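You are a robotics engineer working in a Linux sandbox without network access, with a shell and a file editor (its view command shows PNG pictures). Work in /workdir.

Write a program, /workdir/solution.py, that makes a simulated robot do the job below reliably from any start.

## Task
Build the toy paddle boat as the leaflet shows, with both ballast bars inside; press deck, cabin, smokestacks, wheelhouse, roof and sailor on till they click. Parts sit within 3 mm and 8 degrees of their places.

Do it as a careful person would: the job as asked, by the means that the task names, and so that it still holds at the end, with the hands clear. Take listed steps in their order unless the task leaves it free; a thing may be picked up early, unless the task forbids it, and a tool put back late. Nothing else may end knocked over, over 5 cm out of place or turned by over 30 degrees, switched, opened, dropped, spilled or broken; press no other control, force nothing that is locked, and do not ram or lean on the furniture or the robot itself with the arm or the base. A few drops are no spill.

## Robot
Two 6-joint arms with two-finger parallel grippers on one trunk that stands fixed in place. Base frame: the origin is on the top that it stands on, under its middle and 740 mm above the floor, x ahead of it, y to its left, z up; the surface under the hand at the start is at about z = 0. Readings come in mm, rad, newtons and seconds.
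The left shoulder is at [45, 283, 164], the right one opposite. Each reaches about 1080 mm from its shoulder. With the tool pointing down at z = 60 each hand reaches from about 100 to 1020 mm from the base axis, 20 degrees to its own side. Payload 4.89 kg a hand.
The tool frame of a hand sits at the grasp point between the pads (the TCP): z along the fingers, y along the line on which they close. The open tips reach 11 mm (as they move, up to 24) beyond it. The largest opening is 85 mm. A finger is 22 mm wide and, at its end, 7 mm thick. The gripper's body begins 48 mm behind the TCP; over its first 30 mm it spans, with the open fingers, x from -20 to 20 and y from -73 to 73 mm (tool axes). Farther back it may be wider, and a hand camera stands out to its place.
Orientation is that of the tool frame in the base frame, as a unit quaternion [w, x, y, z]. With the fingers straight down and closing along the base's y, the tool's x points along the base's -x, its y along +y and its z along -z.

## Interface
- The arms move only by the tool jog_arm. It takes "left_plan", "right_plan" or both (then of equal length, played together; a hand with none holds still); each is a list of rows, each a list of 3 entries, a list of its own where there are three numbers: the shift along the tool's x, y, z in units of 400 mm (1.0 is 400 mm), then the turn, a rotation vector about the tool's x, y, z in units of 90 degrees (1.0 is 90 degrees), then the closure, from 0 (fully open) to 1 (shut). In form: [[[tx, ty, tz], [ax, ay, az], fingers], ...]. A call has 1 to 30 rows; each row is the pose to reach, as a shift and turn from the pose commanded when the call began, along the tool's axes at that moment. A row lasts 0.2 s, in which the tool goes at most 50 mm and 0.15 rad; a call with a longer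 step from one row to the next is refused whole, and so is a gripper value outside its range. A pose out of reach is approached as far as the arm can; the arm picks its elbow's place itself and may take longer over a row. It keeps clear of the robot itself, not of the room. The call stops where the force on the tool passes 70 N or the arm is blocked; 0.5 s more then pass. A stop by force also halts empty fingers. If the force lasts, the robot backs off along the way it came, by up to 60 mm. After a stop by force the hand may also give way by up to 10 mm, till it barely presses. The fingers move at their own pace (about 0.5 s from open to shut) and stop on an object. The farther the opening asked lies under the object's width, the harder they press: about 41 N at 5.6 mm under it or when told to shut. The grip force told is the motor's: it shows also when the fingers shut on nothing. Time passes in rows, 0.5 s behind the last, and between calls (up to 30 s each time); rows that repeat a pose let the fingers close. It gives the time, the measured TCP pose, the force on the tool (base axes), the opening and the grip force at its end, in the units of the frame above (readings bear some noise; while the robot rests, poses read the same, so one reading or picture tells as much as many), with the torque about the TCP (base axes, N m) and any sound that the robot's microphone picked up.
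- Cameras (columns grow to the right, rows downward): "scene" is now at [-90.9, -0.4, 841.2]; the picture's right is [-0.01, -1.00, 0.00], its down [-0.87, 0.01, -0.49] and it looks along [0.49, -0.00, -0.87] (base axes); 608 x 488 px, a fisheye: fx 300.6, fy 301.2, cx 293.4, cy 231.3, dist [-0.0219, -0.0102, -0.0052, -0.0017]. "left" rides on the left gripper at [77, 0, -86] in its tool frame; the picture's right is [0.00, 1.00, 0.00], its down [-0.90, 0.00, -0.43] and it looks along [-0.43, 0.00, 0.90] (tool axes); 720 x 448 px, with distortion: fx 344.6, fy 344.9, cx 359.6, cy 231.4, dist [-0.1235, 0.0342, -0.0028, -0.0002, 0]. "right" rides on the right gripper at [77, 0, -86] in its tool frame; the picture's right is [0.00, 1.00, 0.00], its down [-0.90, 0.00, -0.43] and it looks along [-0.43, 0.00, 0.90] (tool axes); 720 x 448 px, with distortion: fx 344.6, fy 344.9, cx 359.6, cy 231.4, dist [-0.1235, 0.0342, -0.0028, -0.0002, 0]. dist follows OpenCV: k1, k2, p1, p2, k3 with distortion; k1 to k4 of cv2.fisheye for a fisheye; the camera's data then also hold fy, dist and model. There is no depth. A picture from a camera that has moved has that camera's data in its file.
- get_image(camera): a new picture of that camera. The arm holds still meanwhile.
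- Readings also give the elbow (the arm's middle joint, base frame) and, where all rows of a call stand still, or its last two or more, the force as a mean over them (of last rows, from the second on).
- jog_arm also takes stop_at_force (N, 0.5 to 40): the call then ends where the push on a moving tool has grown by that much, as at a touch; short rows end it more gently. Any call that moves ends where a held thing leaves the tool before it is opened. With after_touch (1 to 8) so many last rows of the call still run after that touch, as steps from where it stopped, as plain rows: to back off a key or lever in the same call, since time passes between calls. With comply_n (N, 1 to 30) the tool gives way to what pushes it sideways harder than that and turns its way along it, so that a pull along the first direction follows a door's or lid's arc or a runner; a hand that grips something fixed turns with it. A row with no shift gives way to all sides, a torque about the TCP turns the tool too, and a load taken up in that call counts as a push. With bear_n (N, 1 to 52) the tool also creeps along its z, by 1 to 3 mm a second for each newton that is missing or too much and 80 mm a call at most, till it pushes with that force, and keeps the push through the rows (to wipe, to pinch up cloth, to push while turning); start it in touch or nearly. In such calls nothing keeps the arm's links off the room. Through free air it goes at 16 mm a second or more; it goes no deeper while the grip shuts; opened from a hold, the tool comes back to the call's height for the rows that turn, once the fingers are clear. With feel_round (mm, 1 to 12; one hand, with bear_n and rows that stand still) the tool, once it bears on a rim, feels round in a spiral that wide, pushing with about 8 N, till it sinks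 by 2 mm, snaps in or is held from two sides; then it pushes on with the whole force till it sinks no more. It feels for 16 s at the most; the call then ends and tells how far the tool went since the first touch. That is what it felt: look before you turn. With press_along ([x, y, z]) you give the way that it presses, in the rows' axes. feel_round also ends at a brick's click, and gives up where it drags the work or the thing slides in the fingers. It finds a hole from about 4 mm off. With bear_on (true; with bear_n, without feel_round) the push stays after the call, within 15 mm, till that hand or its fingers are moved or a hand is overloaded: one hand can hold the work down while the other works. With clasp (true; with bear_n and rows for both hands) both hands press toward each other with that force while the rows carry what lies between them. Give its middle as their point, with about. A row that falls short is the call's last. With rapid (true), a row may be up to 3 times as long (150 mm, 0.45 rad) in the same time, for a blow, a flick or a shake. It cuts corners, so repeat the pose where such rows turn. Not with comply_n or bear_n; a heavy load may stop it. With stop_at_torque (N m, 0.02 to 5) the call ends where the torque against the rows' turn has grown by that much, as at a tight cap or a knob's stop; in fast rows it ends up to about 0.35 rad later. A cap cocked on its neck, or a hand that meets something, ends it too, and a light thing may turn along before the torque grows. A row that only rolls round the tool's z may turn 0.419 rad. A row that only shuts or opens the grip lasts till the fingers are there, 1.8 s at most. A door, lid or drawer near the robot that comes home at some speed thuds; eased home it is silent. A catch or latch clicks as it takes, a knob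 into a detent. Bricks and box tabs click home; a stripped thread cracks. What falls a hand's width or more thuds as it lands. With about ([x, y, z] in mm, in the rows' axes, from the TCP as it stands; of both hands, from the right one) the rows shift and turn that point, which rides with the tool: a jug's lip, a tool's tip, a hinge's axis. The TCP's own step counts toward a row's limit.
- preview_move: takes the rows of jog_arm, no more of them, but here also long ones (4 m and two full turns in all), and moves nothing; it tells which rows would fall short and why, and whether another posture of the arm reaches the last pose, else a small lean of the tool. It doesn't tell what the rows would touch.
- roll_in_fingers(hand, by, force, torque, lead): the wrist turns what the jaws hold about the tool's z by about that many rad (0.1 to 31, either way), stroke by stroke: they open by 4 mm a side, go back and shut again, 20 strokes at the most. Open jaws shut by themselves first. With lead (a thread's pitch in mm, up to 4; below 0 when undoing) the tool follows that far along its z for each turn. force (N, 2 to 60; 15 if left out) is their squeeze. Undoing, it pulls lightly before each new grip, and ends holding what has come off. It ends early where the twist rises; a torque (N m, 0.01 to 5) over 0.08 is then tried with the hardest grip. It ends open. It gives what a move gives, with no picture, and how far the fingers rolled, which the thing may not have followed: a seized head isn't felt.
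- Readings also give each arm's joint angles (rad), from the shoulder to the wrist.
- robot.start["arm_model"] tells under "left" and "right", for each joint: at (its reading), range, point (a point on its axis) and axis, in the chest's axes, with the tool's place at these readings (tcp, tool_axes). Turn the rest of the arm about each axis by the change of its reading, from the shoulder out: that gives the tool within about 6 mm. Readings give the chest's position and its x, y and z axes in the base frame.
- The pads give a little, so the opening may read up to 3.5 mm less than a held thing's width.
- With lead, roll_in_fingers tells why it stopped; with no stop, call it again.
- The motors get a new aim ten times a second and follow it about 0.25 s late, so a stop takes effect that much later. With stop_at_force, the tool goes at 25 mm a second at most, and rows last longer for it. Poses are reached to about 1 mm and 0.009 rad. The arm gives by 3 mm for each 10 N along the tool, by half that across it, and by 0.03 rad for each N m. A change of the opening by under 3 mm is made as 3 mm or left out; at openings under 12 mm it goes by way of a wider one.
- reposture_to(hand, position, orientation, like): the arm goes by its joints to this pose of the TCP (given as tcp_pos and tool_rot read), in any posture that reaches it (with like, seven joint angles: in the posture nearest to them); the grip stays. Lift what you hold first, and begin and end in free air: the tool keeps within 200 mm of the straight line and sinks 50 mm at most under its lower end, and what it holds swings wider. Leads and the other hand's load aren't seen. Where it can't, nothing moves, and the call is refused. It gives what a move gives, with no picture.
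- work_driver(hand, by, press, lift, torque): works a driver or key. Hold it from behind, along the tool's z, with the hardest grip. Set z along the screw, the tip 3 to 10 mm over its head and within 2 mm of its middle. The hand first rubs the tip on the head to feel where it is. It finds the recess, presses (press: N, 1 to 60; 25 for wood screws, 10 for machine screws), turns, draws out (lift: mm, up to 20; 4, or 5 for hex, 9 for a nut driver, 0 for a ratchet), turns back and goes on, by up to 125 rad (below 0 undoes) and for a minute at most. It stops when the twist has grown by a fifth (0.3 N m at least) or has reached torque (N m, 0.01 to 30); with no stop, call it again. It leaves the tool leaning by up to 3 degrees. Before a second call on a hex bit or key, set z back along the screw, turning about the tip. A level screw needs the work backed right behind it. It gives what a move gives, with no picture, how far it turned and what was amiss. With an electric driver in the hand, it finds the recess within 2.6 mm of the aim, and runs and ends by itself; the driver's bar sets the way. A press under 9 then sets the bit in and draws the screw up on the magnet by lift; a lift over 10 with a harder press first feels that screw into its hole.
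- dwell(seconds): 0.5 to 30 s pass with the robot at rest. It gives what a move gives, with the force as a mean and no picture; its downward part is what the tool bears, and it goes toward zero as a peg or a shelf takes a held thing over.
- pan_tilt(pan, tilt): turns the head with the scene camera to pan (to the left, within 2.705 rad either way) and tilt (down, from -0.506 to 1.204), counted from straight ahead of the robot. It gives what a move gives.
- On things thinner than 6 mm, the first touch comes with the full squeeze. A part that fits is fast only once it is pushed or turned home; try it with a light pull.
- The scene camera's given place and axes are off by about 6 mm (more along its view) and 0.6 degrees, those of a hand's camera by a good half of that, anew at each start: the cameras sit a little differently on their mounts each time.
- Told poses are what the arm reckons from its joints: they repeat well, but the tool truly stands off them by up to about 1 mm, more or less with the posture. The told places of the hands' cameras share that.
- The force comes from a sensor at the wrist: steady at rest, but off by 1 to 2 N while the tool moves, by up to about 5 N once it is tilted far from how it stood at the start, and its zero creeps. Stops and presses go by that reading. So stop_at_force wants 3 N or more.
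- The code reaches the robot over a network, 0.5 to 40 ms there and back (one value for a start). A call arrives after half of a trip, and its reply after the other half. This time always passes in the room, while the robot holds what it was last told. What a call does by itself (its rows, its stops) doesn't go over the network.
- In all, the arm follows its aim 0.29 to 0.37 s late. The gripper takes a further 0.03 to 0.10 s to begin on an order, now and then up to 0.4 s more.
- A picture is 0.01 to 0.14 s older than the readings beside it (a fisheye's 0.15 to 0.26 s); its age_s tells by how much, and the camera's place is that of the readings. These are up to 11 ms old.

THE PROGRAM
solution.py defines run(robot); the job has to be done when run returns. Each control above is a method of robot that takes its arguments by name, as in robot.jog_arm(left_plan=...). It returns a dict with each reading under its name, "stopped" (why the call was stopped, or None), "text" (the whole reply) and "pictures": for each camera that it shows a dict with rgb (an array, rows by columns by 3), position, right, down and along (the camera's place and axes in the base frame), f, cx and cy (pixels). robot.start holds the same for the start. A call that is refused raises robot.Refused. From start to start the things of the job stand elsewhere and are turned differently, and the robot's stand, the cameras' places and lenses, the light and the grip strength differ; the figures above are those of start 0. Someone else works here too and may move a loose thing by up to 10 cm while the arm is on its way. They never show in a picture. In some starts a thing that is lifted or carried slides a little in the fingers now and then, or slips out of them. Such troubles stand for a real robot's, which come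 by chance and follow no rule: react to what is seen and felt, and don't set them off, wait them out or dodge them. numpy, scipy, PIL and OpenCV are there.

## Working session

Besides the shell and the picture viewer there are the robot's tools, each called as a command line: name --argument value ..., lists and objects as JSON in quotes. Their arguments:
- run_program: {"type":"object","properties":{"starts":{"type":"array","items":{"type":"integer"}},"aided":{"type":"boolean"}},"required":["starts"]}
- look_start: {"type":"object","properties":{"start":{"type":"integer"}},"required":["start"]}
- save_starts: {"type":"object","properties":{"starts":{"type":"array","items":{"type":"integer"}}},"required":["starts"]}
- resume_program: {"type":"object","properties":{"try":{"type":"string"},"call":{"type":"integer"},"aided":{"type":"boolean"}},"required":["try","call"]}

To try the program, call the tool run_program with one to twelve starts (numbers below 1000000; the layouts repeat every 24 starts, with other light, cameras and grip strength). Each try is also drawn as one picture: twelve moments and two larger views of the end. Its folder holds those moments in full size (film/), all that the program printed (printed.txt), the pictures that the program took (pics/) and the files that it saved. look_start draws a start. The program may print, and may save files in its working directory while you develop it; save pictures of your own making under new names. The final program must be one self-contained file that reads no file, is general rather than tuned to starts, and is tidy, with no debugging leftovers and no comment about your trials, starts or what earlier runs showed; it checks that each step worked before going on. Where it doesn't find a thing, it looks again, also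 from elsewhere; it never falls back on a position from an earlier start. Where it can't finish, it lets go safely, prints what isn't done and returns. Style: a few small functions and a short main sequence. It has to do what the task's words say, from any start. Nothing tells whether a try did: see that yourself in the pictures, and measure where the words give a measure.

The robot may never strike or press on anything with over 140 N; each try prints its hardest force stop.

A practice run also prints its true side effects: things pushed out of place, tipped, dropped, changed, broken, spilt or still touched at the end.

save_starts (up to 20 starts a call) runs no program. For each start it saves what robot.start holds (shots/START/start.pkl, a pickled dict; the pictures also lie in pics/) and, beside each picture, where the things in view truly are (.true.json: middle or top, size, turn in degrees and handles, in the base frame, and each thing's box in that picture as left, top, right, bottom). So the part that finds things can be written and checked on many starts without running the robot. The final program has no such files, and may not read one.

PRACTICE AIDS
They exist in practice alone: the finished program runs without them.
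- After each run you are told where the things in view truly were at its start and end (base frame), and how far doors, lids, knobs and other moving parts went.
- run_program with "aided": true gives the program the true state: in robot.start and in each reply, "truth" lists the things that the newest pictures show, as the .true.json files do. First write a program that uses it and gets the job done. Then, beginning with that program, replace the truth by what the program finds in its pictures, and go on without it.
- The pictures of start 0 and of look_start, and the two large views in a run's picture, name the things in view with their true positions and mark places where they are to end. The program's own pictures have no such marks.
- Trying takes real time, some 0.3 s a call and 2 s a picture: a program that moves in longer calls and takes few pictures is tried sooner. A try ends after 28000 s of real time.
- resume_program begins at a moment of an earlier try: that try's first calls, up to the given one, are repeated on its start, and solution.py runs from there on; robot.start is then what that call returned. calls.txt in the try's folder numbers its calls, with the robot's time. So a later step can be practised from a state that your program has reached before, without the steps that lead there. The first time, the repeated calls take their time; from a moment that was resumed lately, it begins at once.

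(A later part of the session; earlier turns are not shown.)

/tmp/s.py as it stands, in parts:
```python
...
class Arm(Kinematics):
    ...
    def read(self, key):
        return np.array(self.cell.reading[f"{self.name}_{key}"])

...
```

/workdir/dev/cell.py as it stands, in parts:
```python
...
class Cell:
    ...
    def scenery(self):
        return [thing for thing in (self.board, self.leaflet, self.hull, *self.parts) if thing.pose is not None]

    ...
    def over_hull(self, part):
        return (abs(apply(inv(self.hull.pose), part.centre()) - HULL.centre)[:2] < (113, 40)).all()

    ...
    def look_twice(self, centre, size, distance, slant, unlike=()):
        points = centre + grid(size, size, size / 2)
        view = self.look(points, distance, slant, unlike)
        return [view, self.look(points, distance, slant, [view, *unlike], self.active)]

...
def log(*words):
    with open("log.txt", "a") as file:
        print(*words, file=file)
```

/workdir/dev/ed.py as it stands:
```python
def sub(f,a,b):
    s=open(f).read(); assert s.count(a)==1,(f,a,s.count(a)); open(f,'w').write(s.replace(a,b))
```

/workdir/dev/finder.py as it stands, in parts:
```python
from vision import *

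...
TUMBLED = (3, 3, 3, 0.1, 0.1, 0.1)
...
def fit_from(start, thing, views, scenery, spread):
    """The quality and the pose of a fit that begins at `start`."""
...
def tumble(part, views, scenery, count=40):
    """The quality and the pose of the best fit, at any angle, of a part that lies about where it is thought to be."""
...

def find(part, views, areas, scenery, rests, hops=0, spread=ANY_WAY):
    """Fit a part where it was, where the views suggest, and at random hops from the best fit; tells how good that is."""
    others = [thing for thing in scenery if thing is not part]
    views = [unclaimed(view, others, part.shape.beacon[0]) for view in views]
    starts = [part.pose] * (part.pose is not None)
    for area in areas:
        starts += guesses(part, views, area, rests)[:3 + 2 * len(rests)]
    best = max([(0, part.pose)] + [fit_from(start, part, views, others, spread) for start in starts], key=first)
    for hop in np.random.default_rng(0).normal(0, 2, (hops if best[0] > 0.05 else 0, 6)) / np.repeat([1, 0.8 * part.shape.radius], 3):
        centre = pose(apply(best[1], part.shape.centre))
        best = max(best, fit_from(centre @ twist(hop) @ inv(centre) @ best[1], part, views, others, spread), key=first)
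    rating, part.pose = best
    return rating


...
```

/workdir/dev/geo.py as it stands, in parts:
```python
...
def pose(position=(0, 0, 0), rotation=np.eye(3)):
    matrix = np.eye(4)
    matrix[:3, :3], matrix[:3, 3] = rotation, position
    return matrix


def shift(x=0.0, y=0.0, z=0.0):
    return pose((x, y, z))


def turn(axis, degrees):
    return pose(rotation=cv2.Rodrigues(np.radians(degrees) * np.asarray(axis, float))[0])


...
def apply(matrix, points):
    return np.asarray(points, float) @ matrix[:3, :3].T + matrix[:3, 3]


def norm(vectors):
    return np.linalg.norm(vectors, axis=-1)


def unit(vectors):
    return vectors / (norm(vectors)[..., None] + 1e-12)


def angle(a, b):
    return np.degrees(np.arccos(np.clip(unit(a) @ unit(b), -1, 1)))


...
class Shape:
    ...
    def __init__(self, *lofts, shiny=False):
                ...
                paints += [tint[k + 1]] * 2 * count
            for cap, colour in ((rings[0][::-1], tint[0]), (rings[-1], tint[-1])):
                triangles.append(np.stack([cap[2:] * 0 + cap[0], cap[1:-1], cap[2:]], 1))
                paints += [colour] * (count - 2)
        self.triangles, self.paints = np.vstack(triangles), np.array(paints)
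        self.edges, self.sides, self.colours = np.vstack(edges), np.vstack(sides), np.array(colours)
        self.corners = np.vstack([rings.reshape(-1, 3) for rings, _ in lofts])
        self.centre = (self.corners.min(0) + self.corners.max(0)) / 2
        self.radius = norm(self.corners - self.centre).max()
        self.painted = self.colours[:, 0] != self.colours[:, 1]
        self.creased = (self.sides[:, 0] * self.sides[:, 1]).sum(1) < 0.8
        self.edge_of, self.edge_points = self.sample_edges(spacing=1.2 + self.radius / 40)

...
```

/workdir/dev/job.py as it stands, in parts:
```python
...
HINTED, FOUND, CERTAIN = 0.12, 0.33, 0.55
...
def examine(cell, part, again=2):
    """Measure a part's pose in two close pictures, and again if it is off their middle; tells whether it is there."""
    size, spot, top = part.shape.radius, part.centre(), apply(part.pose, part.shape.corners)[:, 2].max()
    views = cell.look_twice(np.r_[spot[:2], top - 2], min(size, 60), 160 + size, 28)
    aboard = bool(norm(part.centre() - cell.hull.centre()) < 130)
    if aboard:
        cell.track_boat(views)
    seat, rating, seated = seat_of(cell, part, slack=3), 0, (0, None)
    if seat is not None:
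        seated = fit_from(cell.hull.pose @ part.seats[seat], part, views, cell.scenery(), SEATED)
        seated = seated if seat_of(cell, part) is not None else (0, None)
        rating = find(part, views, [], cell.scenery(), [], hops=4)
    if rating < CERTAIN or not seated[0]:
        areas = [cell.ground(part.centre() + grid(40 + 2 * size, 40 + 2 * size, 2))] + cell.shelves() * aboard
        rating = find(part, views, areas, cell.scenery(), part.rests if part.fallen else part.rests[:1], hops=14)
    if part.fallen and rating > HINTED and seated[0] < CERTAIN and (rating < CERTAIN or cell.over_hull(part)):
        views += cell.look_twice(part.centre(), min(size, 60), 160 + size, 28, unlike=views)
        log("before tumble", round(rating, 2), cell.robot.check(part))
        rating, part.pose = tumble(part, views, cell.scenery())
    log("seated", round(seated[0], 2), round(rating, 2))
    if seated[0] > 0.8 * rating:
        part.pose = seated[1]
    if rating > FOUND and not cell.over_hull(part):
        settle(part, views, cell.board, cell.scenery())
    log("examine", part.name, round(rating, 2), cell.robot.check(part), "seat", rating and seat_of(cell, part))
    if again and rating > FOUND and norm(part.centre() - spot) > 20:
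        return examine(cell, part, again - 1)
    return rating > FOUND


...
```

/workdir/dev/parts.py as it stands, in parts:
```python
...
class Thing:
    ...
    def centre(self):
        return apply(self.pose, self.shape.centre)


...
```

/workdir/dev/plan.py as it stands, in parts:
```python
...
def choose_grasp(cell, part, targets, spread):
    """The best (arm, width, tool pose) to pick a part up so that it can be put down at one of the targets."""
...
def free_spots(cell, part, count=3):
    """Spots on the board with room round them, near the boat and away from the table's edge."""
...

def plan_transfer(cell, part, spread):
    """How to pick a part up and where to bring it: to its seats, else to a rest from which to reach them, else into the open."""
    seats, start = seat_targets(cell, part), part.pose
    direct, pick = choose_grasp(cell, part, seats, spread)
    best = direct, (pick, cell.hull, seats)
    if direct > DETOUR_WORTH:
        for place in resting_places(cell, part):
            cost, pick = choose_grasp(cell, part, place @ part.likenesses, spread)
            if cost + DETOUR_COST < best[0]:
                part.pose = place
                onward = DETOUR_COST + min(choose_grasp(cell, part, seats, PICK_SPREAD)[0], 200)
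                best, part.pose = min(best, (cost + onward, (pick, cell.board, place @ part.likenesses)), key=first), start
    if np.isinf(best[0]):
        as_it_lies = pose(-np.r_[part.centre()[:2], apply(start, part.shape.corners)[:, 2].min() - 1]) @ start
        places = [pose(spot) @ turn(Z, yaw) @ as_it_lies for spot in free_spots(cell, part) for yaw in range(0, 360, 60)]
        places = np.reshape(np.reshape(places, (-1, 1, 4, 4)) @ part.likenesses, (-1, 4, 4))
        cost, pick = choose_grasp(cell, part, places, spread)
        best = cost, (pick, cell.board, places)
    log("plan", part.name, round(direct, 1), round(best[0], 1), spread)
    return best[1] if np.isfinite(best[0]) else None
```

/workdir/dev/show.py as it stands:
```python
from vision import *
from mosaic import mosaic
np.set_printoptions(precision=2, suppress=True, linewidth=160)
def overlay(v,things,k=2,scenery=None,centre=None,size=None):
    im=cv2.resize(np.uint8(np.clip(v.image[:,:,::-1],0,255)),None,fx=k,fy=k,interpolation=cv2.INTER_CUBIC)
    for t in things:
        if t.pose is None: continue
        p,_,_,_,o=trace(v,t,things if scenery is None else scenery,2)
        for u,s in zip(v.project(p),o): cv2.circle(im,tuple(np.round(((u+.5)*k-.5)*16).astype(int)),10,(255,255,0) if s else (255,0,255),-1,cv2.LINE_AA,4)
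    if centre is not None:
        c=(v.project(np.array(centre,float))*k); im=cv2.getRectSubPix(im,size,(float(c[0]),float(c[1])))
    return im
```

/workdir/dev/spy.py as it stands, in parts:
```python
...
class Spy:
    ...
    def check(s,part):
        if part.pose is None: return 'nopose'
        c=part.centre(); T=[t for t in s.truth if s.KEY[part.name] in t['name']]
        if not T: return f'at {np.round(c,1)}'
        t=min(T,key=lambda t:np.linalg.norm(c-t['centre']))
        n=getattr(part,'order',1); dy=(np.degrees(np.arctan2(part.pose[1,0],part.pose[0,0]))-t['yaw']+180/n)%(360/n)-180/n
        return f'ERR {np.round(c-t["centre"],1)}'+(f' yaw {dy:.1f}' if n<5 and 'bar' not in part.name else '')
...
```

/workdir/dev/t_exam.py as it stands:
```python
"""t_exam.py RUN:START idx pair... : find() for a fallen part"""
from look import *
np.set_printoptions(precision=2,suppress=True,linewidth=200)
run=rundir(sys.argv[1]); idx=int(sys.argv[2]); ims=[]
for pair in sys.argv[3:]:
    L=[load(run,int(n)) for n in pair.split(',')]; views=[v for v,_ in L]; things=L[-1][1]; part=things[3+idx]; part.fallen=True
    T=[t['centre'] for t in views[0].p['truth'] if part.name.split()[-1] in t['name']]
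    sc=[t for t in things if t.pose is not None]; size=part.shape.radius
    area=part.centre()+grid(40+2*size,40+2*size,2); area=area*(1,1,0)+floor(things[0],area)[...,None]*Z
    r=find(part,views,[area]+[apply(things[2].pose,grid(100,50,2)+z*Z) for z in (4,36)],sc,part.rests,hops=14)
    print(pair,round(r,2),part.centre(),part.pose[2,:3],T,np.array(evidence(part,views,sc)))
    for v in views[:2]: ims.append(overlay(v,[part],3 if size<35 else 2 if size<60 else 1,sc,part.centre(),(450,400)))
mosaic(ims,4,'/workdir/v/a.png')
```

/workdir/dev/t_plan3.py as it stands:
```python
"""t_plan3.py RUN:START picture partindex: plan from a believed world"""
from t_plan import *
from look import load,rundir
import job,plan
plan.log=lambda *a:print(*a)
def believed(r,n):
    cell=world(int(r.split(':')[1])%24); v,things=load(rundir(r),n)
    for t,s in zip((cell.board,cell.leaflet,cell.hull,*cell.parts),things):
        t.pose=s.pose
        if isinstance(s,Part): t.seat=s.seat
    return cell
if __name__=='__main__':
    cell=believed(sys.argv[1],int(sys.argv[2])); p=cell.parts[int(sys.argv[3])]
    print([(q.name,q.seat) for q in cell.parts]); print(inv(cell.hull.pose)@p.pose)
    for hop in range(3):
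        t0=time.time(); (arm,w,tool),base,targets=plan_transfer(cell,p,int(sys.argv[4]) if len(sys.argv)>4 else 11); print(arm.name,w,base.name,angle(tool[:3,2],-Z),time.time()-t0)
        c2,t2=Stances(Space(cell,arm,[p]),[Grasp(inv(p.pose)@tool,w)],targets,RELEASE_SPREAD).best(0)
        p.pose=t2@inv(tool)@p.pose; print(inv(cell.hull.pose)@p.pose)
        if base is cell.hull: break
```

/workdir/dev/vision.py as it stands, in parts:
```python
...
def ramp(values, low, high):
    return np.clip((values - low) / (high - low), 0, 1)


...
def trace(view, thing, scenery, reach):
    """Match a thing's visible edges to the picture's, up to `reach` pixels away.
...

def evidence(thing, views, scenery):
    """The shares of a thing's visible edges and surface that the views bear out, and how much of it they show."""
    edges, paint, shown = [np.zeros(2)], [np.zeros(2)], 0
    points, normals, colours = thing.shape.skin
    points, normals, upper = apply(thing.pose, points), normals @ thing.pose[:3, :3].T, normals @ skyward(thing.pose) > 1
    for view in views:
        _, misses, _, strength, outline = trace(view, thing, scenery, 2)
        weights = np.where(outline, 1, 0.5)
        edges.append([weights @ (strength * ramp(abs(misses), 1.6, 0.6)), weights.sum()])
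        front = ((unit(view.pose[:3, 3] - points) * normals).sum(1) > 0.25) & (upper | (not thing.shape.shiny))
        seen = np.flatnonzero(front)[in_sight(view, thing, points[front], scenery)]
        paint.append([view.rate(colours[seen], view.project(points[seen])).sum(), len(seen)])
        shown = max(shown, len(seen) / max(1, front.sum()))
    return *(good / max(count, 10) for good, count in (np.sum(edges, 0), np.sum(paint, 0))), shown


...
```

```bash
cd /workdir; dev/sum 24; dev/lg 24:9 | grep -A60 "DROP life" | cut -c1-150 | grep -v "seated"
```

```text
16: DROP:ballast bar <ballast bar slipped out of the fingers> tumble -0.4 -0.0 DROP:paddle wheel <paddle wheel slipped out of the fingers> 0.0 DROP:deck <deck slipped out of the fingers> tumble 1.6 DROP:cabin <cabin slipped out of the fingers> tumble 2.2 1.7 1.4 DROP:smokestack <smokestack slipped out of the fingers> 1.9 0.9 1.1 DROP:life ring <life ring slipped out of the fingers> -0.3 DROP:sailor <sailor slipped out of the fingers> 5.3 FELT:True DROP:mast <mast slipped out of the fingers> 13.7 FELT:True 

2: DROP:ballast bar <ballast bar slipped out of the fingers> tumble 0.5 0.3 DROP:paddle wheel <paddle wheel slipped out of the fingers> -0.1 1.7 DROP:cabin <cabin slipped out of the fingers> tumble 1.3 DROP:smokestack <smokestack slipped out of the fingers> tumble 0.2 0.6 1.3 1.5 1.5 0.1 -0.1 DROP:mast <mast slipped out of the fingers> -0. 

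21: -0.3 DROP:ballast bar <ballast bar slipped out of the fingers> 0.0 -0.2 1.1 DROP:cabin <cabin slipped out of the fingers> 0.4 2.3 DROP:smokestack <smokestack slipped out of the fingers> tumble -0.3 0.8 DROP:smokestack <smokestack slipped out of the fingers> 1.4 DROP:wheelhouse <wheelhouse slipped out of the fingers> 0.1 1.9 DROP:roof <roof slipped out of the fingers> 6.6 FELT:False findboat48 6.9 7.1 6.8 6.9 7.0 6.8 6.8 6.8 FELT:False <roof does not go into its place> -0.0 findboat47 2.2 -0.1 -0.0 0.2 

9: 0.0 0.1 DROP:paddle wheel <paddle wheel slipped out of the fingers> findboat50 0.2 DROP:deck <deck slipped out of the fingers> tumble 1.5 1.4 1.3 <fingers did not get the smokestack> 0.3 1.3 DROP:wheelhouse <wheelhouse slipped out of the fingers> tumble 1.0 1.3 DROP:life ring <life ring slipped out of the fingers> -1.2 -1.0 -1.3 -1.2 -0.8 -1.0 -1.7 -0.9 -1.1 

#535 DROP life ring [367.63 112.17 137.6 ]
#537 SETBACK the life ring slipped out of the fingers
#543 P113 P114 search life ring 0.86 ERR [ 1.6 -0.8 -1.1]
#551 P115 P116  boat [-0.09 -0.4 0.13 -0.19 0.19 0.14] [0.64 0.93 0.23] [0.34 0.64 0.17 0.52] ERR [1.5 0.1 0.1] yaw 0.1
#551 examine life ring 0.64 ERR [ 1.1 -0.5 -0.3] seat None
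#551 plan life ring inf 4.7 11
#554 P117 hover life ring [0.67 0.79 0.86] [-0.22 0.17 0.04] ERR [ 0.9 -0.3 -0.3]
#557 closed [ 0.5 -0.75 0.12] 28.3
#561 P118 grip life ring [ 0.65 0.34 -0.05 0. -0.06] [-0.13 -0.15 -0.1 ] ERR [ 0.1 -0.1 0.5]
#566 P119 grip life ring [ 0.58 0.29 0.03 0. -0.07] [-0.03 -0.02 -0.03] ERR [ 0.4 -0.2 -0.2]
#569 down [ 0.36 0.16 -1.28]
#578 P120 P121 search life ring 0.8 ERR [ 0.5 -0.1 -0.9]
#584 examine life ring 0.86 ERR [ 0.3 -0.1 -0.3] seat None
#584 plan life ring inf 4.3 11
#587 P124 hover life ring [0.66 0.92 0.76] [-0.13 0.54 0.08] ERR [ 0.1 0.4 -0.2]
#590 closed [ 0.78 0.07 -0.68] 28.9
#594 P125 grip life ring [ 0.6 0.29 0.15 -0.05 -0.03] [ 0.18 -0.08 0.11] ERR [ 0.3 -0.9 -0. ]
#598 P126 grip life ring [ 0.5 0.18 0.02 -0.03 -0.08] [-0.02 0.07 -0.02] ERR [ 1.1 -0.3 0.2]
#601 down [-0.52 0.03 -1.01]
#610 P127 P128 search life ring 0.74 ERR [ 0.9 -1.1 -1.2]
#616 examine life ring 0.72 ERR [ 0.7 -0.5 -0.3] seat None
#616 plan life ring inf 4.1 11
#619 P131 hover life ring [0.74 0.98 0.86] [ 0.14 -0.25 0.09] ERR [ 0.8 -0.8 -0.2]
#622 closed [-0. 0.43 0.33] 28.3
#626 P132 grip life ring [0.71 0.39 0.05 0.12 0.05] [-0.02 0.12 -0.02] ERR [ 0.1 -0.3 -0.5]
#630 P133 grip life ring [0.64 0.33 0.02 0.09 0.03] [-0.03 -0.01 -0.03] ERR [ 1. 0.3 -0.4]
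#633 down [-0.18 -0.35 -1.35]
#642 P134 P135 search life ring 0.76 ERR [ 1.1 -0.7 -0.3]
#648 examine life ring 0.69 ERR [ 1.1 -0.7 -0.3] seat None
#648 plan life ring inf 3.8 11
#651 P138 hover life ring [0.76 0.97 0.86] [ 0.25 -0.15 0.08] ERR [ 1.3 -0.9 -0.2]
#654 closed [-0.05 0.07 -0.07] 27.9
#658 P139 grip life ring [0.72 0.44 0.01 0.12 0.08] [0.18 0.05 0.11] ERR [ 0.6 -0.1 0.4]
#663 P140 grip life ring [ 0.65 0.34 -0. 0.1 0.05] [-0.01 -0.02 -0.02] ERR [1. 0.2 0.1]
#666 down [ 0.1 -0.11 -1.2 ]
#674 P141 P142 search life ring 0.91 ERR [ 1.8 0.7 -2.6]
#681 examine life ring 0.73 ERR [ 0.9 0.4 -0.3] seat None
#681 plan life ring inf 4.2 11
#684 P145 hover life ring [0.64 0.92 0.76] [-0.16 -0.17 0.11] ERR [ 0.7 0.2 -0.2]
#687 closed [-0.12 0.55 -0.47] 28.3
#691 P146 grip life ring [ 0.62 0.32 0.1 -0.04 -0.02] [0.15 0.05 0.09] ERR [0.6 0.2 0.5]
#695 P147 grip life ring [ 0.51 0.21 0.01 -0.05 -0.09] [-0.03 0. -0.02] ERR [0.6 0.4 0.7]
#698 down [-0.31 -0.1 -0.88]
#707 P148 P149 search life ring 0.75 ERR [ 1.2 -0.6 -0.6]
#713 examine life ring 0.73 ERR [ 1.1 -0.6 -0.3] seat None
#713 plan life ring inf 3.4 11
#716 P152 hover life ring [0.63 0.91 0.77] [-0.03 0.03 0.1 ] ERR [ 1.1 -0.6 -0.2]
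#719 closed [ 0.43 -0.04 -0.37] 27.9
#723 P153 grip life ring [ 0.62 0.35 0.12 -0.03 -0.01] [0.27 0.04 0.17] ERR [1.1 0.2 0.6]
#728 P154 grip life ring [ 0.51 0.2 0.01 -0.06 -0.09] [-0.02 0.02 -0.02] ERR [ 0.2 -0.2 0.1]
#731 down [ 0.18 -0.03 -1.05]
#740 P155 P156 search life ring 0.67 ERR [ 1.1 -0.7 0.1]
#746 examine life ring 0.71 ERR [ 0.6 -0.4 -0.3] seat None
#746 plan life ring inf 2.9 11
```

```bash
cd /workdir && dev/lg 24:21 | grep -A48 "DROP roof" | cut -c1-140 | grep -v "seated\| down"; for s in 16 21; do dev/lg 24:$s | tail -n 3 | cut -c1-120; done; dev/lg 24:9 | grep -B1 -A22 "DROP paddle" | cut -c1-150 | grep -v seated;  dev/lg 24:9 | grep -B8 "did not get" | cut -c1-150
```

```text
#594 DROP roof [377.93 70.99 120.98]
#596 SETBACK the roof slipped out of the fingers
#602 P122 P123 search roof 0.77 ERR [-0.6 -0.1 -0.1] yaw -1.9
#608 examine roof 0.83 ERR [-1. -1.1 -0. ] yaw -2.2 seat None
#608 plan roof 20.2 20.2 11
#611 P126 hover roof [0.97 0.97 0.96] [ 0.16 0.51 -0.26] ERR [-0.9 -0.6 -0.3] yaw -2.1
#614 closed [0.85 0.09 0.28] 40.0
#619 P127 grip roof [0.86 0.5 0.38 0.3 0.1 ] [ 0.04 -0.26 0.04] ERR [-0.7 -0.8 -0. ] yaw 0.3
#619  boat [ 0.5 -0.03 -0.03 -0.07 -0.04 -0.25] [0.73 0.96 0.07] ERR [-0.5 -0.3 0. ] yaw 0.1
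#623 P128 grip roof [ 0.86 0.56 0.32 0.19 -0. ] [-0.01 0.01 0.01] ERR [-0.4 -0.6 0.7] yaw 0.2
#623  boat [ 0.01 -0.16 0.09 0.08 -0.03 -0.02] [0.59 0.97 0.08] ERR [-0.4 -0.5 0.1] yaw 0.1
#627 felt [-0.99 -2.05 6.86] False
#633 P129 P130 find boat 0.48380688972635694
#633  boat [-0.03 -0.08 -0.24 -0.06 0.24 -0.13] [0.72 0.92 0.3 ] ERR [-0.9 -0. 0.4] yaw 0.3
#636 P131 grip roof [ 0.9 0.47 0.32 0.24 -0.01] [ 0.03 -0.01 0.02] ERR [-0.3 -0. 0.4] yaw 0.3
#636  boat [ 0.08 -0.22 -0.38 -0.06 0. -0.1 ] [0.55 0.98 0.07] ERR [-0.7 -0.1 -0. ] yaw 0.2
#639 P132 grip roof [ 0.89 0.53 0.3 0.18 -0. ] [-0.01 -0. 0. ] ERR [-0.2 -0.3 0.6] yaw 0.3
#639  boat [-0.38 -0.07 -0.02 0.08 -0.04 0.06] [0.56 0.98 0.08] ERR [-0.9 -0.5 -0.1] yaw 0.2
#657 felt [-0.85 -2.71 6.87] False
#657 SETBACK the roof does not go into its place
#661 P133 grip roof [ 0.89 0.17 0.38 0.23 -0.02] [-0.09 -0. -0.07] ERR [ 0.1 -0.4 -0.1] yaw 3.1
#665 P134 grip roof [ 0.92 0.08 0.27 0.12 -0.06] [ 0.01 -0. 0.02] ERR [-0.5 -0.2 -0.2] yaw 3.1
#676 P135 P136 search roof 0.82 ERR [-0.4 0.5 0.1] yaw 44.8
#682 examine roof 0.8 ERR [-0.8 0.1 0. ] yaw -44.9 seat None
#688 P139 P140 find boat 0.4722378948914474
#688  boat [ 0.23 0.01 -0.06 0.01 -0.28 -0.12] [0.75 0.96 0.28] ERR [-0. -0.6 0.2] yaw 0.4
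#695 P141 P142 search roof 0.83 ERR [-0.4 0.1 -0.9] yaw 44.9
#702 examine roof 0.85 ERR [-0.7 -0. -0. ] yaw -44.6 seat None
#702 plan roof 21.8 21.8 11
#705 P145 hover roof [0.97 0.99 0.96] [ 0.15 -0.39 -0.23] ERR [-0.5 -0.4 -0.2] yaw -44.8
#708 closed [ 0.06 -0.43 -0.26] 40.0
#713 P146 grip roof [0.88 0.61 0.4 0.25 0.01] [ 0.07 -0.32 0.07] ERR [-0.7 -0.9 0.3] yaw 0.1
#713  boat [-0.28 0.05 -0.06 0.03 0.01 -0.28] [0.68 1. 0.08] ERR [-0.3 -0.7 0.1] yaw 0.1
#717 P147 grip roof [ 0.91 0.6 0.36 0.22 -0.03] [-0.05 0.01 -0.02] ERR [-0.8 -0.1 0.5] yaw 0.1
#717  boat [ 0.11 -0.05 -0.07 0.04 -0.03 0.09] [0.68 0.98 0.08] ERR [-0.2 -0.7 0.1] yaw 0.2
#719 P152 P153  boat [-0.44 0.12 0.03 -0.18 0.06 -0.2 ] [0.69 0.87 0.23] ERR [-0.2 0.1 0.2] yaw -0.9
#719 seated 0.51 0.52
#719 examine life ring 0.52 ERR [ 0. 0.1 -0.3] seat 0
#838 P171 P172  boat [ 0.04 -0.64 0.02 -0.11 -0.09 -0.19] [0.78 0.86 0.23] ERR [ 0.4 -0.5 0. ] yaw 0.4
#838 seated 0.6 0.61
#838 examine life ring 0.61 ERR [ 0.4 0.1 -0.5] seat 0
#129 closed [-0.48 0.39 -0.01] 40.0
#132 DROP paddle wheel [244.17 -24.69 90.57]
#134 SETBACK the paddle wheel slipped out of the fingers
#141 P32 P33 search paddle wheel 0.63 ERR [ 1.4 -0.7 -2.2]
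#147 examine paddle wheel 0.63 ERR [ 0.5 -0.1 -0.2] seat None
#147 plan paddle wheel 4.4 4.4 11
#150 P36 hover paddle wheel [0.66 1. 0.94] [0.39 0. 0.04] ERR [ 0.9 -0. -0.2]
#153 closed [-0.26 0.52 0.34] 40.0
#158 P37 grip paddle wheel [ 0.29 0.09 -0.04 0.02 -0.08] [-0.17 0.01 -0.11] ERR [ 0.4 0.1 -0.1]
#158  boat [ 0.15 -0.34 -0.24 0.06 -0.01 -0.06] [0.29 0.78 0.31] ERR [ 0.3 -0.2 0.1] yaw -0.4
#164 P38 P39 find boat 0.5073351162413308
#164  boat [ 0.05 -0.05 -0.91 -0.11 0.04 0.1 ] [0.51 0.93 0.77] ERR [-0. -0.3 1. ] yaw -0.1
#168 P40 grip paddle wheel [ 0.29 0.12 -0.03 0.01 -0.06] [-0.31 -0. -0.2 ] ERR [ 1. -0.3 0.4]
#171 P41 grip paddle wheel [ 0.29 0.15 0.01 -0.03 -0.04] [ 0.25 -0.02 0.14] ERR [1. 0.1 0.2]
#174 down [ 0.06 -0.02 0.25]
#182 P42 P43  boat [ 0.3 -0.35 -1.32 -0.05 -0.09 -0.2 ] [0.54 0.97 0.75] ERR [ 0.4 -0.3 -0.4] yaw -0.3
#182 examine paddle wheel 0.59 ERR [ 0.8 -0.8 -0.9] seat 0
#188 examine deck 0.66 ERR [-0.2 -0.1 -0.6] yaw -0.2 seat None
#188 plan deck 16.1 16.1 11
#191 P46 hover deck [0.65 0.98 0.46] [0.28 0.5 0.24] ERR [ 0.1 0.4 -0.3] yaw -0.3
#194 closed [-0.29 -0.4 -0.03] 56.0
 #327 [1176s] jog_arm r4 {'bear_n': 25} t=757 [325. 81.3 137.2] F=[-0.9 -1.7 24.9] w=0.0 g=21.5 heard: snap
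#327 pressed smokestack True
#333 P72 P73  boat [-0.63 2.57 3.39 4.34 0.1 1.38] [0.56 0.97 0.27] [0.28 0.56] ERR [0.7 0.1 0.4] yaw -0.9
#333 seated 0 0.64
#333 examine smokestack 0.64 ERR [ 0.8 -0.3 -0.1] seat None
#333 plan smokestack inf 45.7 11
#336 P74 hover smokestack [0.68 0.96 0.87] [-0.18 0.09 0.02] ERR [ 0.6 -0.2 -0.1]
#339 closed [-0.3 0.73 -0.13] 7.5
#340 SETBACK the fingers did not get the smokestack
```

```bash
cd /workdir/dev && python look.py 24:21 125:8 126:8 128:8 130:7 144:8 145:8 147:8 132:8; grep -A12 "#623" ../runs/024_start21/log.txt | cut -c1-260 | grep "^    #" | head -5
```

```text
    #623 [2220s] dwell r0 {'seconds': 0.5} t=1449 [357.6  60.8 124.5] F=[-1.2  0.2  0.2] w=40.0 g=30.5 
    #624 [2220s] picture 128 right
    #625 [2223s] jog_arm r2  t=1450 [357.7  60.8 121. ] F=[-1.2 -0.2  0.7] w=40.0 g=30.9 
    #626 [2228s] jog_arm r19 {'stop_at_force': 8} t=1453 [357.8  60.8 118.4] F=[-1.3 -0.5  1.8] w=40.0 g=31.2 stopped in row 8 (right hand): the force on the tool changed by as much as was asked; the commanded pose now lies on the row's line, as far along as t
    #627 [2293s] jog_arm r2 {'bear_n': 9, 'feel_round': 3, 'press_along': [np.float64(-0.8721389258113525), np.float64(-0.003766591354842752), np.float64(0.48924381127837074)]} t=1470 [356.8  58.9 118.6] F=[ 3.  -1.7  8.8] w=40.0 g=30.4 the right tool went sin
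```

View /workdir/v/a.png

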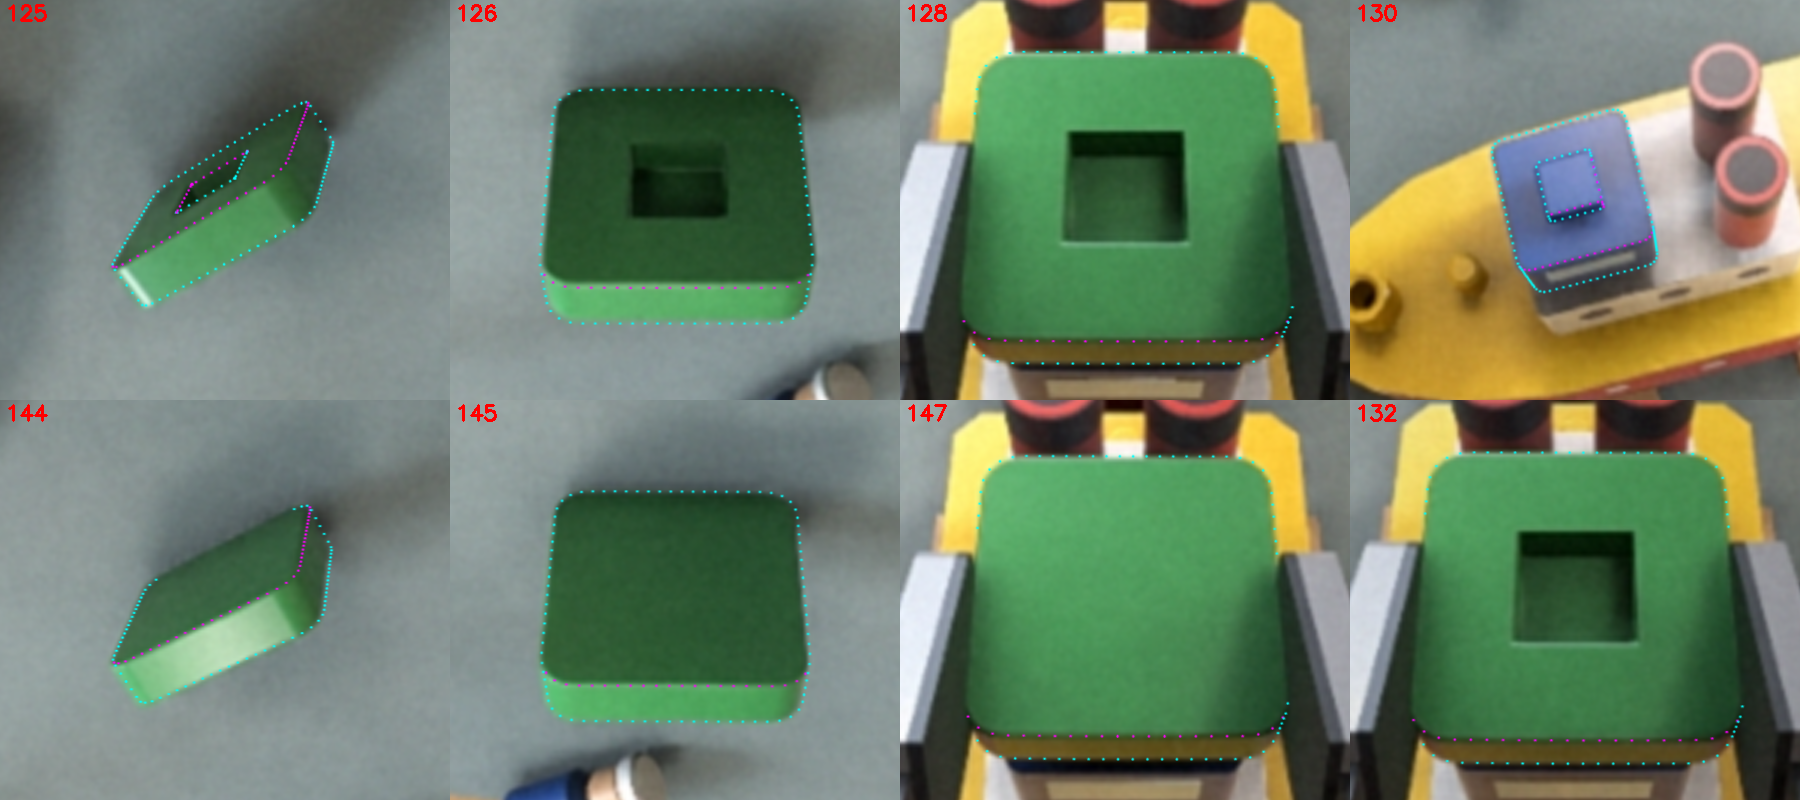

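```bash
cd /workdir/dev && export OMP_NUM_THREADS=1; python - <<'E'
from ed import sub
sub('geo.py','''        self.radius = norm(''','''        self.middle = (lofts[0][0].min((0, 1)) + lofts[0][0].max((0, 1))) / 2
        self.radius = norm(''')
sub('vision.py','''def evidence(thing, views, scenery):''','''def edges_found(thing, view, scenery):
    """How many of a thing's edge points a view bears out, and how many it should show."""
    _, misses, _, strength, outline = trace(view, thing, scenery, 2)
    weights = np.where(outline, 1, 0.5)
    return weights @ (strength * ramp(abs(misses), 1.6, 0.6)), weights.sum()


def evidence(thing, views, scenery):''')
sub('vision.py','''        _, misses, _, strength, outline = trace(view, thing, scenery, 2)
        weights = np.where(outline, 1, 0.5)
        edges.append([weights @ (strength * ramp(abs(misses), 1.6, 0.6)), weights.sum()])
''','''        edges.append(edges_found(thing, view, scenery))
''')
sub('finder.py','''def find(part,''','''def right_way_round(part, views, scenery):
    """Turn a part by the half turn, if any, with which its sockets and studs explain most of the edges seen."""
    start, middle, fits = part.pose, pose(part.shape.middle), []
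    for flip in (np.eye(4), turn(X, 180), turn(Y, 180), turn(Z, 180)):
        rating, where = fit_from(start @ middle @ flip @ inv(middle), part, views, scenery, TUMBLED)
        explained = sum(np.dot(edges_found(part, view, scenery), (1, -0.3)) for view in views)
        fits.append((explained * evidence(part, views, scenery)[1], rating, where))
    log("twins", np.array([f[:2] for f in fits]).T.tolist())
    part.pose = max((option for option in fits if option[1] >= 0.8 * fits[0][1]), key=first)[2]


def find(part,''')
s=open('job.py').read()
a=s.index('    if part.fallen and rating > HINTED'); b=s.index('    log("seated"')
s=s[:a]+'''    if part.fallen and rating > HINTED and seated[0] < CERTAIN:
        views += cell.look_twice(part.centre(), min(size, 60), 160 + size, 35, unlike=views)
        if rating < CERTAIN or cell.over_hull(part):
            log("before tumble", round(rating, 2), cell.robot.check(part))
            rating, part.pose = tumble(part, views, cell.scenery())
        if not part.reversible:
            right_way_round(part, views, [thing for thing in cell.scenery() if thing is not part])
'''+s[b:]
open('job.py','w').write(s)
s=open('plan.py').read()
a=s.index('    if np.isinf(best[0]):\n        as_it'); b=s.index('    log("plan"')
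s=s[:a]+'''    for tip in (60, 45, 30, 0):
        if np.isinf(best[0]):
            places = unloading_places(cell, part, tip)
            cost, pick = choose_grasp(cell, part, places, spread)
            best = cost, (pick, cell.board, places)
'''+s[b:]
s=s.replace('def plan_transfer(','''def unloading_places(cell, part, tip):
    """Poses just over the board in which a part is turned as it lies, but by up to `tip` degrees nearer to its usual rest."""
    ups = part.pose[:3, :3] @ part.likenesses[:, :3, :3] @ part.rests[0][2, :3]
    up = ups[ups[:, 2].argmax()]
    tipped = turn(unit(np.cross(up, Z)), min(tip, angle(up, Z))) @ pose(-part.centre()) @ part.pose
    tipped = shift(z=1 - apply(tipped, part.shape.corners)[:, 2].min()) @ tipped
    places = [pose(spot) @ turn(Z, yaw) @ tipped @ part.likenesses for spot in free_spots(cell, part) for yaw in range(0, 360, 60)]
    return np.reshape(places, (-1, 4, 4))


def plan_transfer(''')
open('plan.py','w').write(s)
sub('finder.py','np.array([f[:2] for f in fits]).T.tolist())','np.array([f[0] for f in fits]), np.array([f[1] for f in fits]))')
E
sed -i 's/^from vision import \*$/from vision import *\ndef log(*words): print(*words, file=open("log.txt", "a"))/' finder.py; cat build.py; sed -i 's/^    print(pair,round(r,2)/    import finder; finder.log=print; right_way_round(part,views,[t for t in sc if t is not part])\n&/' t_exam.py
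python t_exam.py 24:21 8 124,125 137,138 143,144;  python t_exam.py 23:12 4 60,61 65,66 75,76; timeout 250 python t_plan3.py 24:9 122 9 2>&1 | grep -E "^plan|^left|^right|Error|^ \[|^\[\["
```

```text
"""Concatenate the dev modules into the self-contained solution."""
import re,sys
text=''
for m in 'geo parts arm vision motion finder cell plan job'.split():
    s=open(f'/workdir/dev/{m}.py').read()
    s=re.sub(r'^from \w+ import \*\n','',s,flags=re.M)
    s=re.sub(r'^def log\(.*\n(    .*\n)+','',s,flags=re.M)
    s=re.sub(r'^ *log\(.*\n','',s,flags=re.M)
    text+=s.strip('\n')+'\n\n\n'
text=open('/workdir/dev/head.txt').read()+text.strip('\n')+'\n'
assert 'log(' not in text.replace('log2(','') and 'robot.check' not in text
compile(text,'solution','exec')
open(sys.argv[1] if len(sys.argv)>1 else '/workdir/solution.py','w').write(text)
print(len(text.splitlines()),'lines')
twins [111.3  113.17 113.36 110.47] [0.82 0.76 0.76 0.82]
124,125 0.83 [478.08  98.94  28.34] [-0.  1.  0.] [[479.0, 100.0, 29.0]] [0.76 0.97 0.84]
twins [103.29  84.93  84.3  103.02] [0.79 0.61 0.61 0.79]
137,138 0.8 [491.17  97.1   29.22] [-0.  1. -0.] [[492.0, 97.0, 29.0]] [0.79 0.95 0.92]
twins [130.1  107.8  108.3  130.22] [0.84 0.75 0.75 0.84]
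143,144 0.85 [491.31  97.01  28.55] [ 0. -1.  0.] [[492.0, 97.0, 29.0]] [0.84 0.95 0.92]
twins [198.65 110.92 108.43 122.18] [0.73 0.58 0.57 0.6 ]
60,61 0.73 [327.32 -29.32  32.93] [0.01 1.   0.06] [[327.0, -29.0, 33.0]] [0.73 0.92 0.7 ]
twins [152.79  77.04  82.52 107.39] [0.66 0.46 0.48 0.54]
65,66 0.66 [418.49 234.36  31.94] [0. 1. 0.] [[419.0, 234.0, 32.0]] [0.74 0.69 0.74]
twins [235.91 143.15 138.38 235.67] [0.82 0.29 0.29 0.82]
75,76 0.82 [ 242.86 -151.57   26.74] [ 0.    0.01 -1.  ] [[243.0, -152.0, 27.0]] [0.82 0.95 0.87]
[[ -0.5   -0.02   0.87 116.71]
 [  0.86   0.1    0.5  -78.1 ]
 [ -0.1    0.99  -0.03  16.43]
 [  0.     0.     0.     1.  ]]
plan life ring inf 12.0 11
right 29.4 board 29.833741592294416 0.5094139575958252
[[  1.     0.04  -0.   118.76]
 [ -0.03   0.9   -0.43 -71.1 ]
 [ -0.02   0.43   0.9    9.05]
 [  0.     0.     0.     1.  ]]
plan life ring 19.2 19.2 11
right 29.4 hull 14.785270677412901 0.7481107711791992
[[ 0.26  0.97  0.   30.  ]
 [-0.97  0.26 -0.    0.  ]
 [-0.    0.    1.   36.  ]
 [ 0.    0.    0.    1.  ]]
```

```bash
cd /workdir/dev && export OMP_NUM_THREADS=1; python - <<'E'
from ed import sub
sub('finder.py','def log(*words): print(*words, file=open("log.txt", "a"))\n','')
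L='''def log(*words):
    with open("log.txt", "a") as file:
        print(*words, file=file)
'''
sub('cell.py','\n\n'+L,'')
open('geo.py','a').write('\n\n'+L)
sub('finder.py','(1, -0.3)','(1, -0.15)')
sub('devdrop.py','P=0.55','P=0.6')
E
python t_exam.py 24:21 8 124,125 137,138 | grep twins; python build.py /tmp/x.py && cp devdrop.py ../solution.py
```

```text
twins [143.1  149.77 150.02 142.04] [0.82 0.76 0.76 0.82]
twins [134.61 125.83 124.9  134.25] [0.79 0.61 0.61 0.79]
1739 lines
```

run_program --starts '[1,7,18,28]' --aided true

```text
start 1: the program ran to its end; ended at 1974 s after 838 calls; force stops 0; side effects: none; picture: runs/025_start1/film.png
truly, at the start (base frame, mm): steel ballast bar middle [657.0, -278.0, 16.0], turned 17.0 degrees; steel ballast bar middle [644.0, -234.0, 16.0], turned 26.0 degrees; paddle wheel middle [660.0, -380.0, 28.0], turned 90.0 degrees; toy life ring middle [657.0, -151.0, 14.0], turned 104.0 degrees; boat mast middle [685.0, -65.0, 42.0], turned 90.0 degrees; boat deck middle [564.0, -411.0, 22.0], turned -91.0 degrees; boat cabin middle [514.0, 216.0, 27.0], turned -12.0 degrees; boat smokestack middle [745.0, 54.0, 15.0], turned 5.0 degrees; boat smokestack middle [579.0, 192.0, 17.0], turned -123.0 degrees; boat wheelhouse middle [643.0, 93.0, 25.0], turned 69.0 degrees; wheelhouse roof middle [724.0, 203.0, 14.0], turned -7.0 degrees; toy sailor middle [729.0, 90.0, 18.0], turned -163.0 degrees; paddle boat work board middle [600.0, -110.0, 13.0], turned 90.0 degrees; paddle boat hull middle [560.0, -89.0, 25.0], turned 90.0 degrees; paddle boat leaflet middle [293.0, -22.0, 133.0], turned 81.0 degrees
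truly, at the end (base frame, mm): paddle wheel middle [559.0, -189.0, 33.0], turned 89.0 degrees; toy life ring middle [561.0, -37.0, 50.0], turned 93.0 degrees; boat mast middle [561.0, -7.0, 78.0], turned 127.0 degrees; boat deck middle [561.0, -66.0, 49.0], turned 90.0 degrees; boat cabin middle [561.0, -93.0, 63.0], turned 90.0 degrees; boat smokestack middle [572.0, -115.0, 93.0], turned -66.0 degrees; boat smokestack middle [549.0, -115.0, 93.0], turned 41.0 degrees; boat wheelhouse middle [561.0, -74.0, 89.0], turned 0.0 degrees; wheelhouse roof middle [561.0, -74.0, 103.0], turned -90.0 degrees; toy sailor middle [561.0, -144.0, 64.0], turned 74.0 degrees
Setback: the ballast bar slipped out of the fingers.
Setback: the paddle wheel slipped out of the fingers.
Setback: the deck slipped out of the fingers.
Setback: the cabin slipped out of the fingers.
Setback: the smokestack slipped out of the fingers.
Setback: the sailor slipped out of the fingers.
Setback: the mast slipped out of the fingers.

start 7: the program ran to its end; ended at 1731 s after 814 calls; force stops 0; side effects: pb sailor on the floor; picture: runs/025_start7/film.png
truly, at the start (base frame, mm): steel ballast bar middle [339.0, -63.0, 16.0], turned 61.0 degrees; steel ballast bar middle [406.0, -64.0, 16.0], turned -38.0 degrees; paddle wheel middle [198.0, -241.0, 28.0], turned 45.0 degrees; toy life ring middle [283.0, -132.0, 14.0], turned 178.0 degrees; boat mast middle [438.0, -35.0, 42.0], turned 45.0 degrees; boat deck middle [132.0, -102.0, 22.0], turned 45.0 degrees; boat cabin middle [607.0, 80.0, 27.0], turned -21.0 degrees; boat smokestack middle [521.0, 40.0, 17.0], turned 37.0 degrees; boat smokestack middle [577.0, 158.0, 17.0], turned 120.0 degrees; boat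 wheelhouse middle [564.0, -1.0, 22.0], turned -74.0 degrees; wheelhouse roof middle [643.0, 277.0, 5.0], turned 58.0 degrees; toy sailor middle [480.0, -52.0, 18.0], turned 91.0 degrees; paddle boat leaflet middle [213.0, 253.0, 133.0], turned 50.0 degrees; paddle boat hull middle [333.0, 36.0, 25.0], turned 45.0 degrees; paddle boat work board middle [346.0, -7.0, 13.0], turned 45.0 degrees
truly, at the end (base frame, mm): steel ballast bar middle [315.0, 19.0, 20.0], turned -135.0 degrees; paddle wheel middle [264.0, -33.0, 33.0], turned 45.0 degrees; boat mast middle [438.0, -37.0, 42.0], turned 57.0 degrees; boat deck middle [351.0, 54.0, 49.0], turned 45.0 degrees; boat cabin middle [332.0, 35.0, 63.0], turned 45.0 degrees; boat smokestack middle [308.0, 28.0, 93.0], turned -48.0 degrees; boat smokestack middle [324.0, 11.0, 93.0], turned -137.0 degrees; boat wheelhouse middle [345.0, 49.0, 89.0], turned -44.0 degrees; wheelhouse roof middle [345.0, 49.0, 103.0], turned -135.0 degrees; toy sailor middle [254.0, -996.0, -731.0], turned 161.0 degrees
Setback: the fingers did not get the ballast bar.
Setback: the ballast bar slipped out of the fingers.
Setback: the paddle wheel slipped out of the fingers.
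Setback: the cabin slipped out of the fingers.
Setback: the smokestack slipped out of the fingers.
Setback: the smokestack slipped out of the fingers.
Setback: the roof slipped out of the fingers.
Setback: the sailor is not to be found.
Setback: the sailor is not to be found.
Setback: the sailor is not to be found.
Setback: the sailor is not to be found.
Setback: the sailor is not to be found.
Setback: the sailor is not to be found.
Setback: the sailor is not to be found.
Setback: the sailor is not to be found.
Setback: the sailor is not to be found.
Setback: the sailor is not to be found.
Not done: the sailor is not in its place.
Not done: the mast is not in its place.

start 18: the program ran to its end; ended at 2473 s after 1011 calls; force stops 0; side effects: none; picture: runs/025_start18/film.png
truly, at the start (base frame, mm): steel ballast bar middle [645.0, -257.0, 16.0], turned 104.0 degrees; steel ballast bar middle [660.0, -145.0, 16.0], turned -20.0 degrees; paddle wheel middle [660.0, -380.0, 28.0], turned 90.0 degrees; toy life ring middle [598.0, -246.0, 14.0], turned 53.0 degrees; boat mast middle [685.0, -65.0, 42.0], turned 90.0 degrees; boat deck middle [515.0, -329.0, 22.0], turned 90.0 degrees; boat cabin middle [736.0, 228.0, 25.0], turned -178.0 degrees; boat smokestack middle [630.0, 37.0, 17.0], turned -9.0 degrees; boat smokestack middle [536.0, 185.0, 17.0], turned -109.0 degrees; boat wheelhouse middle [752.0, 17.0, 21.0], turned -116.0 degrees; wheelhouse roof middle [686.0, 101.0, 14.0], turned 103.0 degrees; toy sailor middle [785.0, -166.0, 9.0], turned 179.0 degrees; paddle boat leaflet middle [305.0, -125.0, 133.0], turned 94.0 degrees; paddle boat hull middle [560.0, -89.0, 25.0], turned 90.0 degrees; paddle boat work board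 middle [600.0, -110.0, 13.0], turned 90.0 degrees
truly, at the end (base frame, mm): paddle wheel middle [560.0, -189.0, 33.0], turned -90.0 degrees; toy life ring middle [561.0, -37.0, 50.0], turned 54.0 degrees; boat mast middle [561.0, -7.0, 78.0], turned 133.0 degrees; boat deck middle [561.0, -67.0, 49.0], turned 90.0 degrees; boat cabin middle [561.0, -94.0, 63.0], turned 90.0 degrees; boat smokestack middle [549.0, -115.0, 93.0], turned 163.0 degrees; boat smokestack middle [572.0, -116.0, 93.0], turned 106.0 degrees; boat wheelhouse middle [561.0, -75.0, 89.0], turned 179.0 degrees; wheelhouse roof middle [561.0, -75.0, 103.0], turned 180.0 degrees; toy sailor middle [560.0, -145.0, 64.0], turned -97.0 degrees
Setback: the ballast bar slipped out of the fingers.
Setback: the ballast bar slipped out of the fingers.
Setback: the paddle wheel slipped out of the fingers.
Setback: the cabin slipped out of the fingers.
Setback: the smokestack slipped out of the fingers.
Setback: the smokestack slipped out of the fingers.
Setback: the wheelhouse slipped out of the fingers.
Setback: the sailor slipped out of the fingers.
Setback: the mast slipped out of the fingers.

start 28: the program ran to its end; ended at 1669 s after 773 calls; force stops 0; side effects: none; picture: runs/025_start28/film.png
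truly, at the start (base frame, mm): steel ballast bar middle [345.0, -61.0, 16.0], turned 178.0 degrees; steel ballast bar middle [259.0, -150.0, 16.0], turned -26.0 degrees; paddle wheel middle [198.0, -241.0, 28.0], turned 45.0 degrees; toy life ring middle [303.0, -113.0, 14.0], turned -119.0 degrees; boat mast middle [438.0, -35.0, 42.0], turned 45.0 degrees; boat deck middle [132.0, -102.0, 22.0], turned 45.0 degrees; boat cabin middle [624.0, 168.0, 27.0], turned -100.0 degrees; boat smokestack middle [450.0, 5.0, 17.0], turned 100.0 degrees; boat smokestack middle [717.0, 97.0, 8.0], turned 1.0 degrees; boat wheelhouse middle [598.0, 24.0, 21.0], turned -120.0 degrees; wheelhouse roof middle [534.0, 292.0, 12.0], turned 164.0 degrees; toy sailor middle [499.0, -40.0, 17.0], turned 144.0 degrees; paddle boat leaflet middle [201.0, 275.0, 133.0], turned 54.0 degrees; paddle boat hull middle [333.0, 36.0, 25.0], turned 45.0 degrees; paddle boat work board middle [346.0, -7.0, 13.0], turned 45.0 degrees
truly, at the end (base frame, mm): paddle wheel middle [263.0, -32.0, 33.0], turned 45.0 degrees; boat mast middle [393.0, 96.0, 78.0], turned -31.0 degrees; boat deck middle [351.0, 54.0, 49.0], turned 45.0 degrees; boat cabin middle [332.0, 35.0, 63.0], turned 45.0 degrees; boat smokestack middle [308.0, 27.0, 93.0], turned 46.0 degrees; boat smokestack middle [324.0, 11.0, 93.0], turned 42.0 degrees; boat wheelhouse middle [346.0, 48.0, 89.0], turned 135.0 degrees; wheelhouse roof middle [346.0, 48.0, 103.0], turned -135.0 degrees; toy sailor middle [296.0, -1.0, 64.0], turned -162.0 degrees
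Setback: the ballast bar slipped out of the fingers.
Setback: the ballast bar slipped out of the fingers.
Setback: the paddle wheel slipped out of the fingers.
Setback: the smokestack slipped out of the fingers.
Setback: the smokestack slipped out of the fingers.
Setback: the wheelhouse slipped out of the fingers.
Setback: the roof slipped out of the fingers.
Setback: the mast slipped out of the fingers.
```

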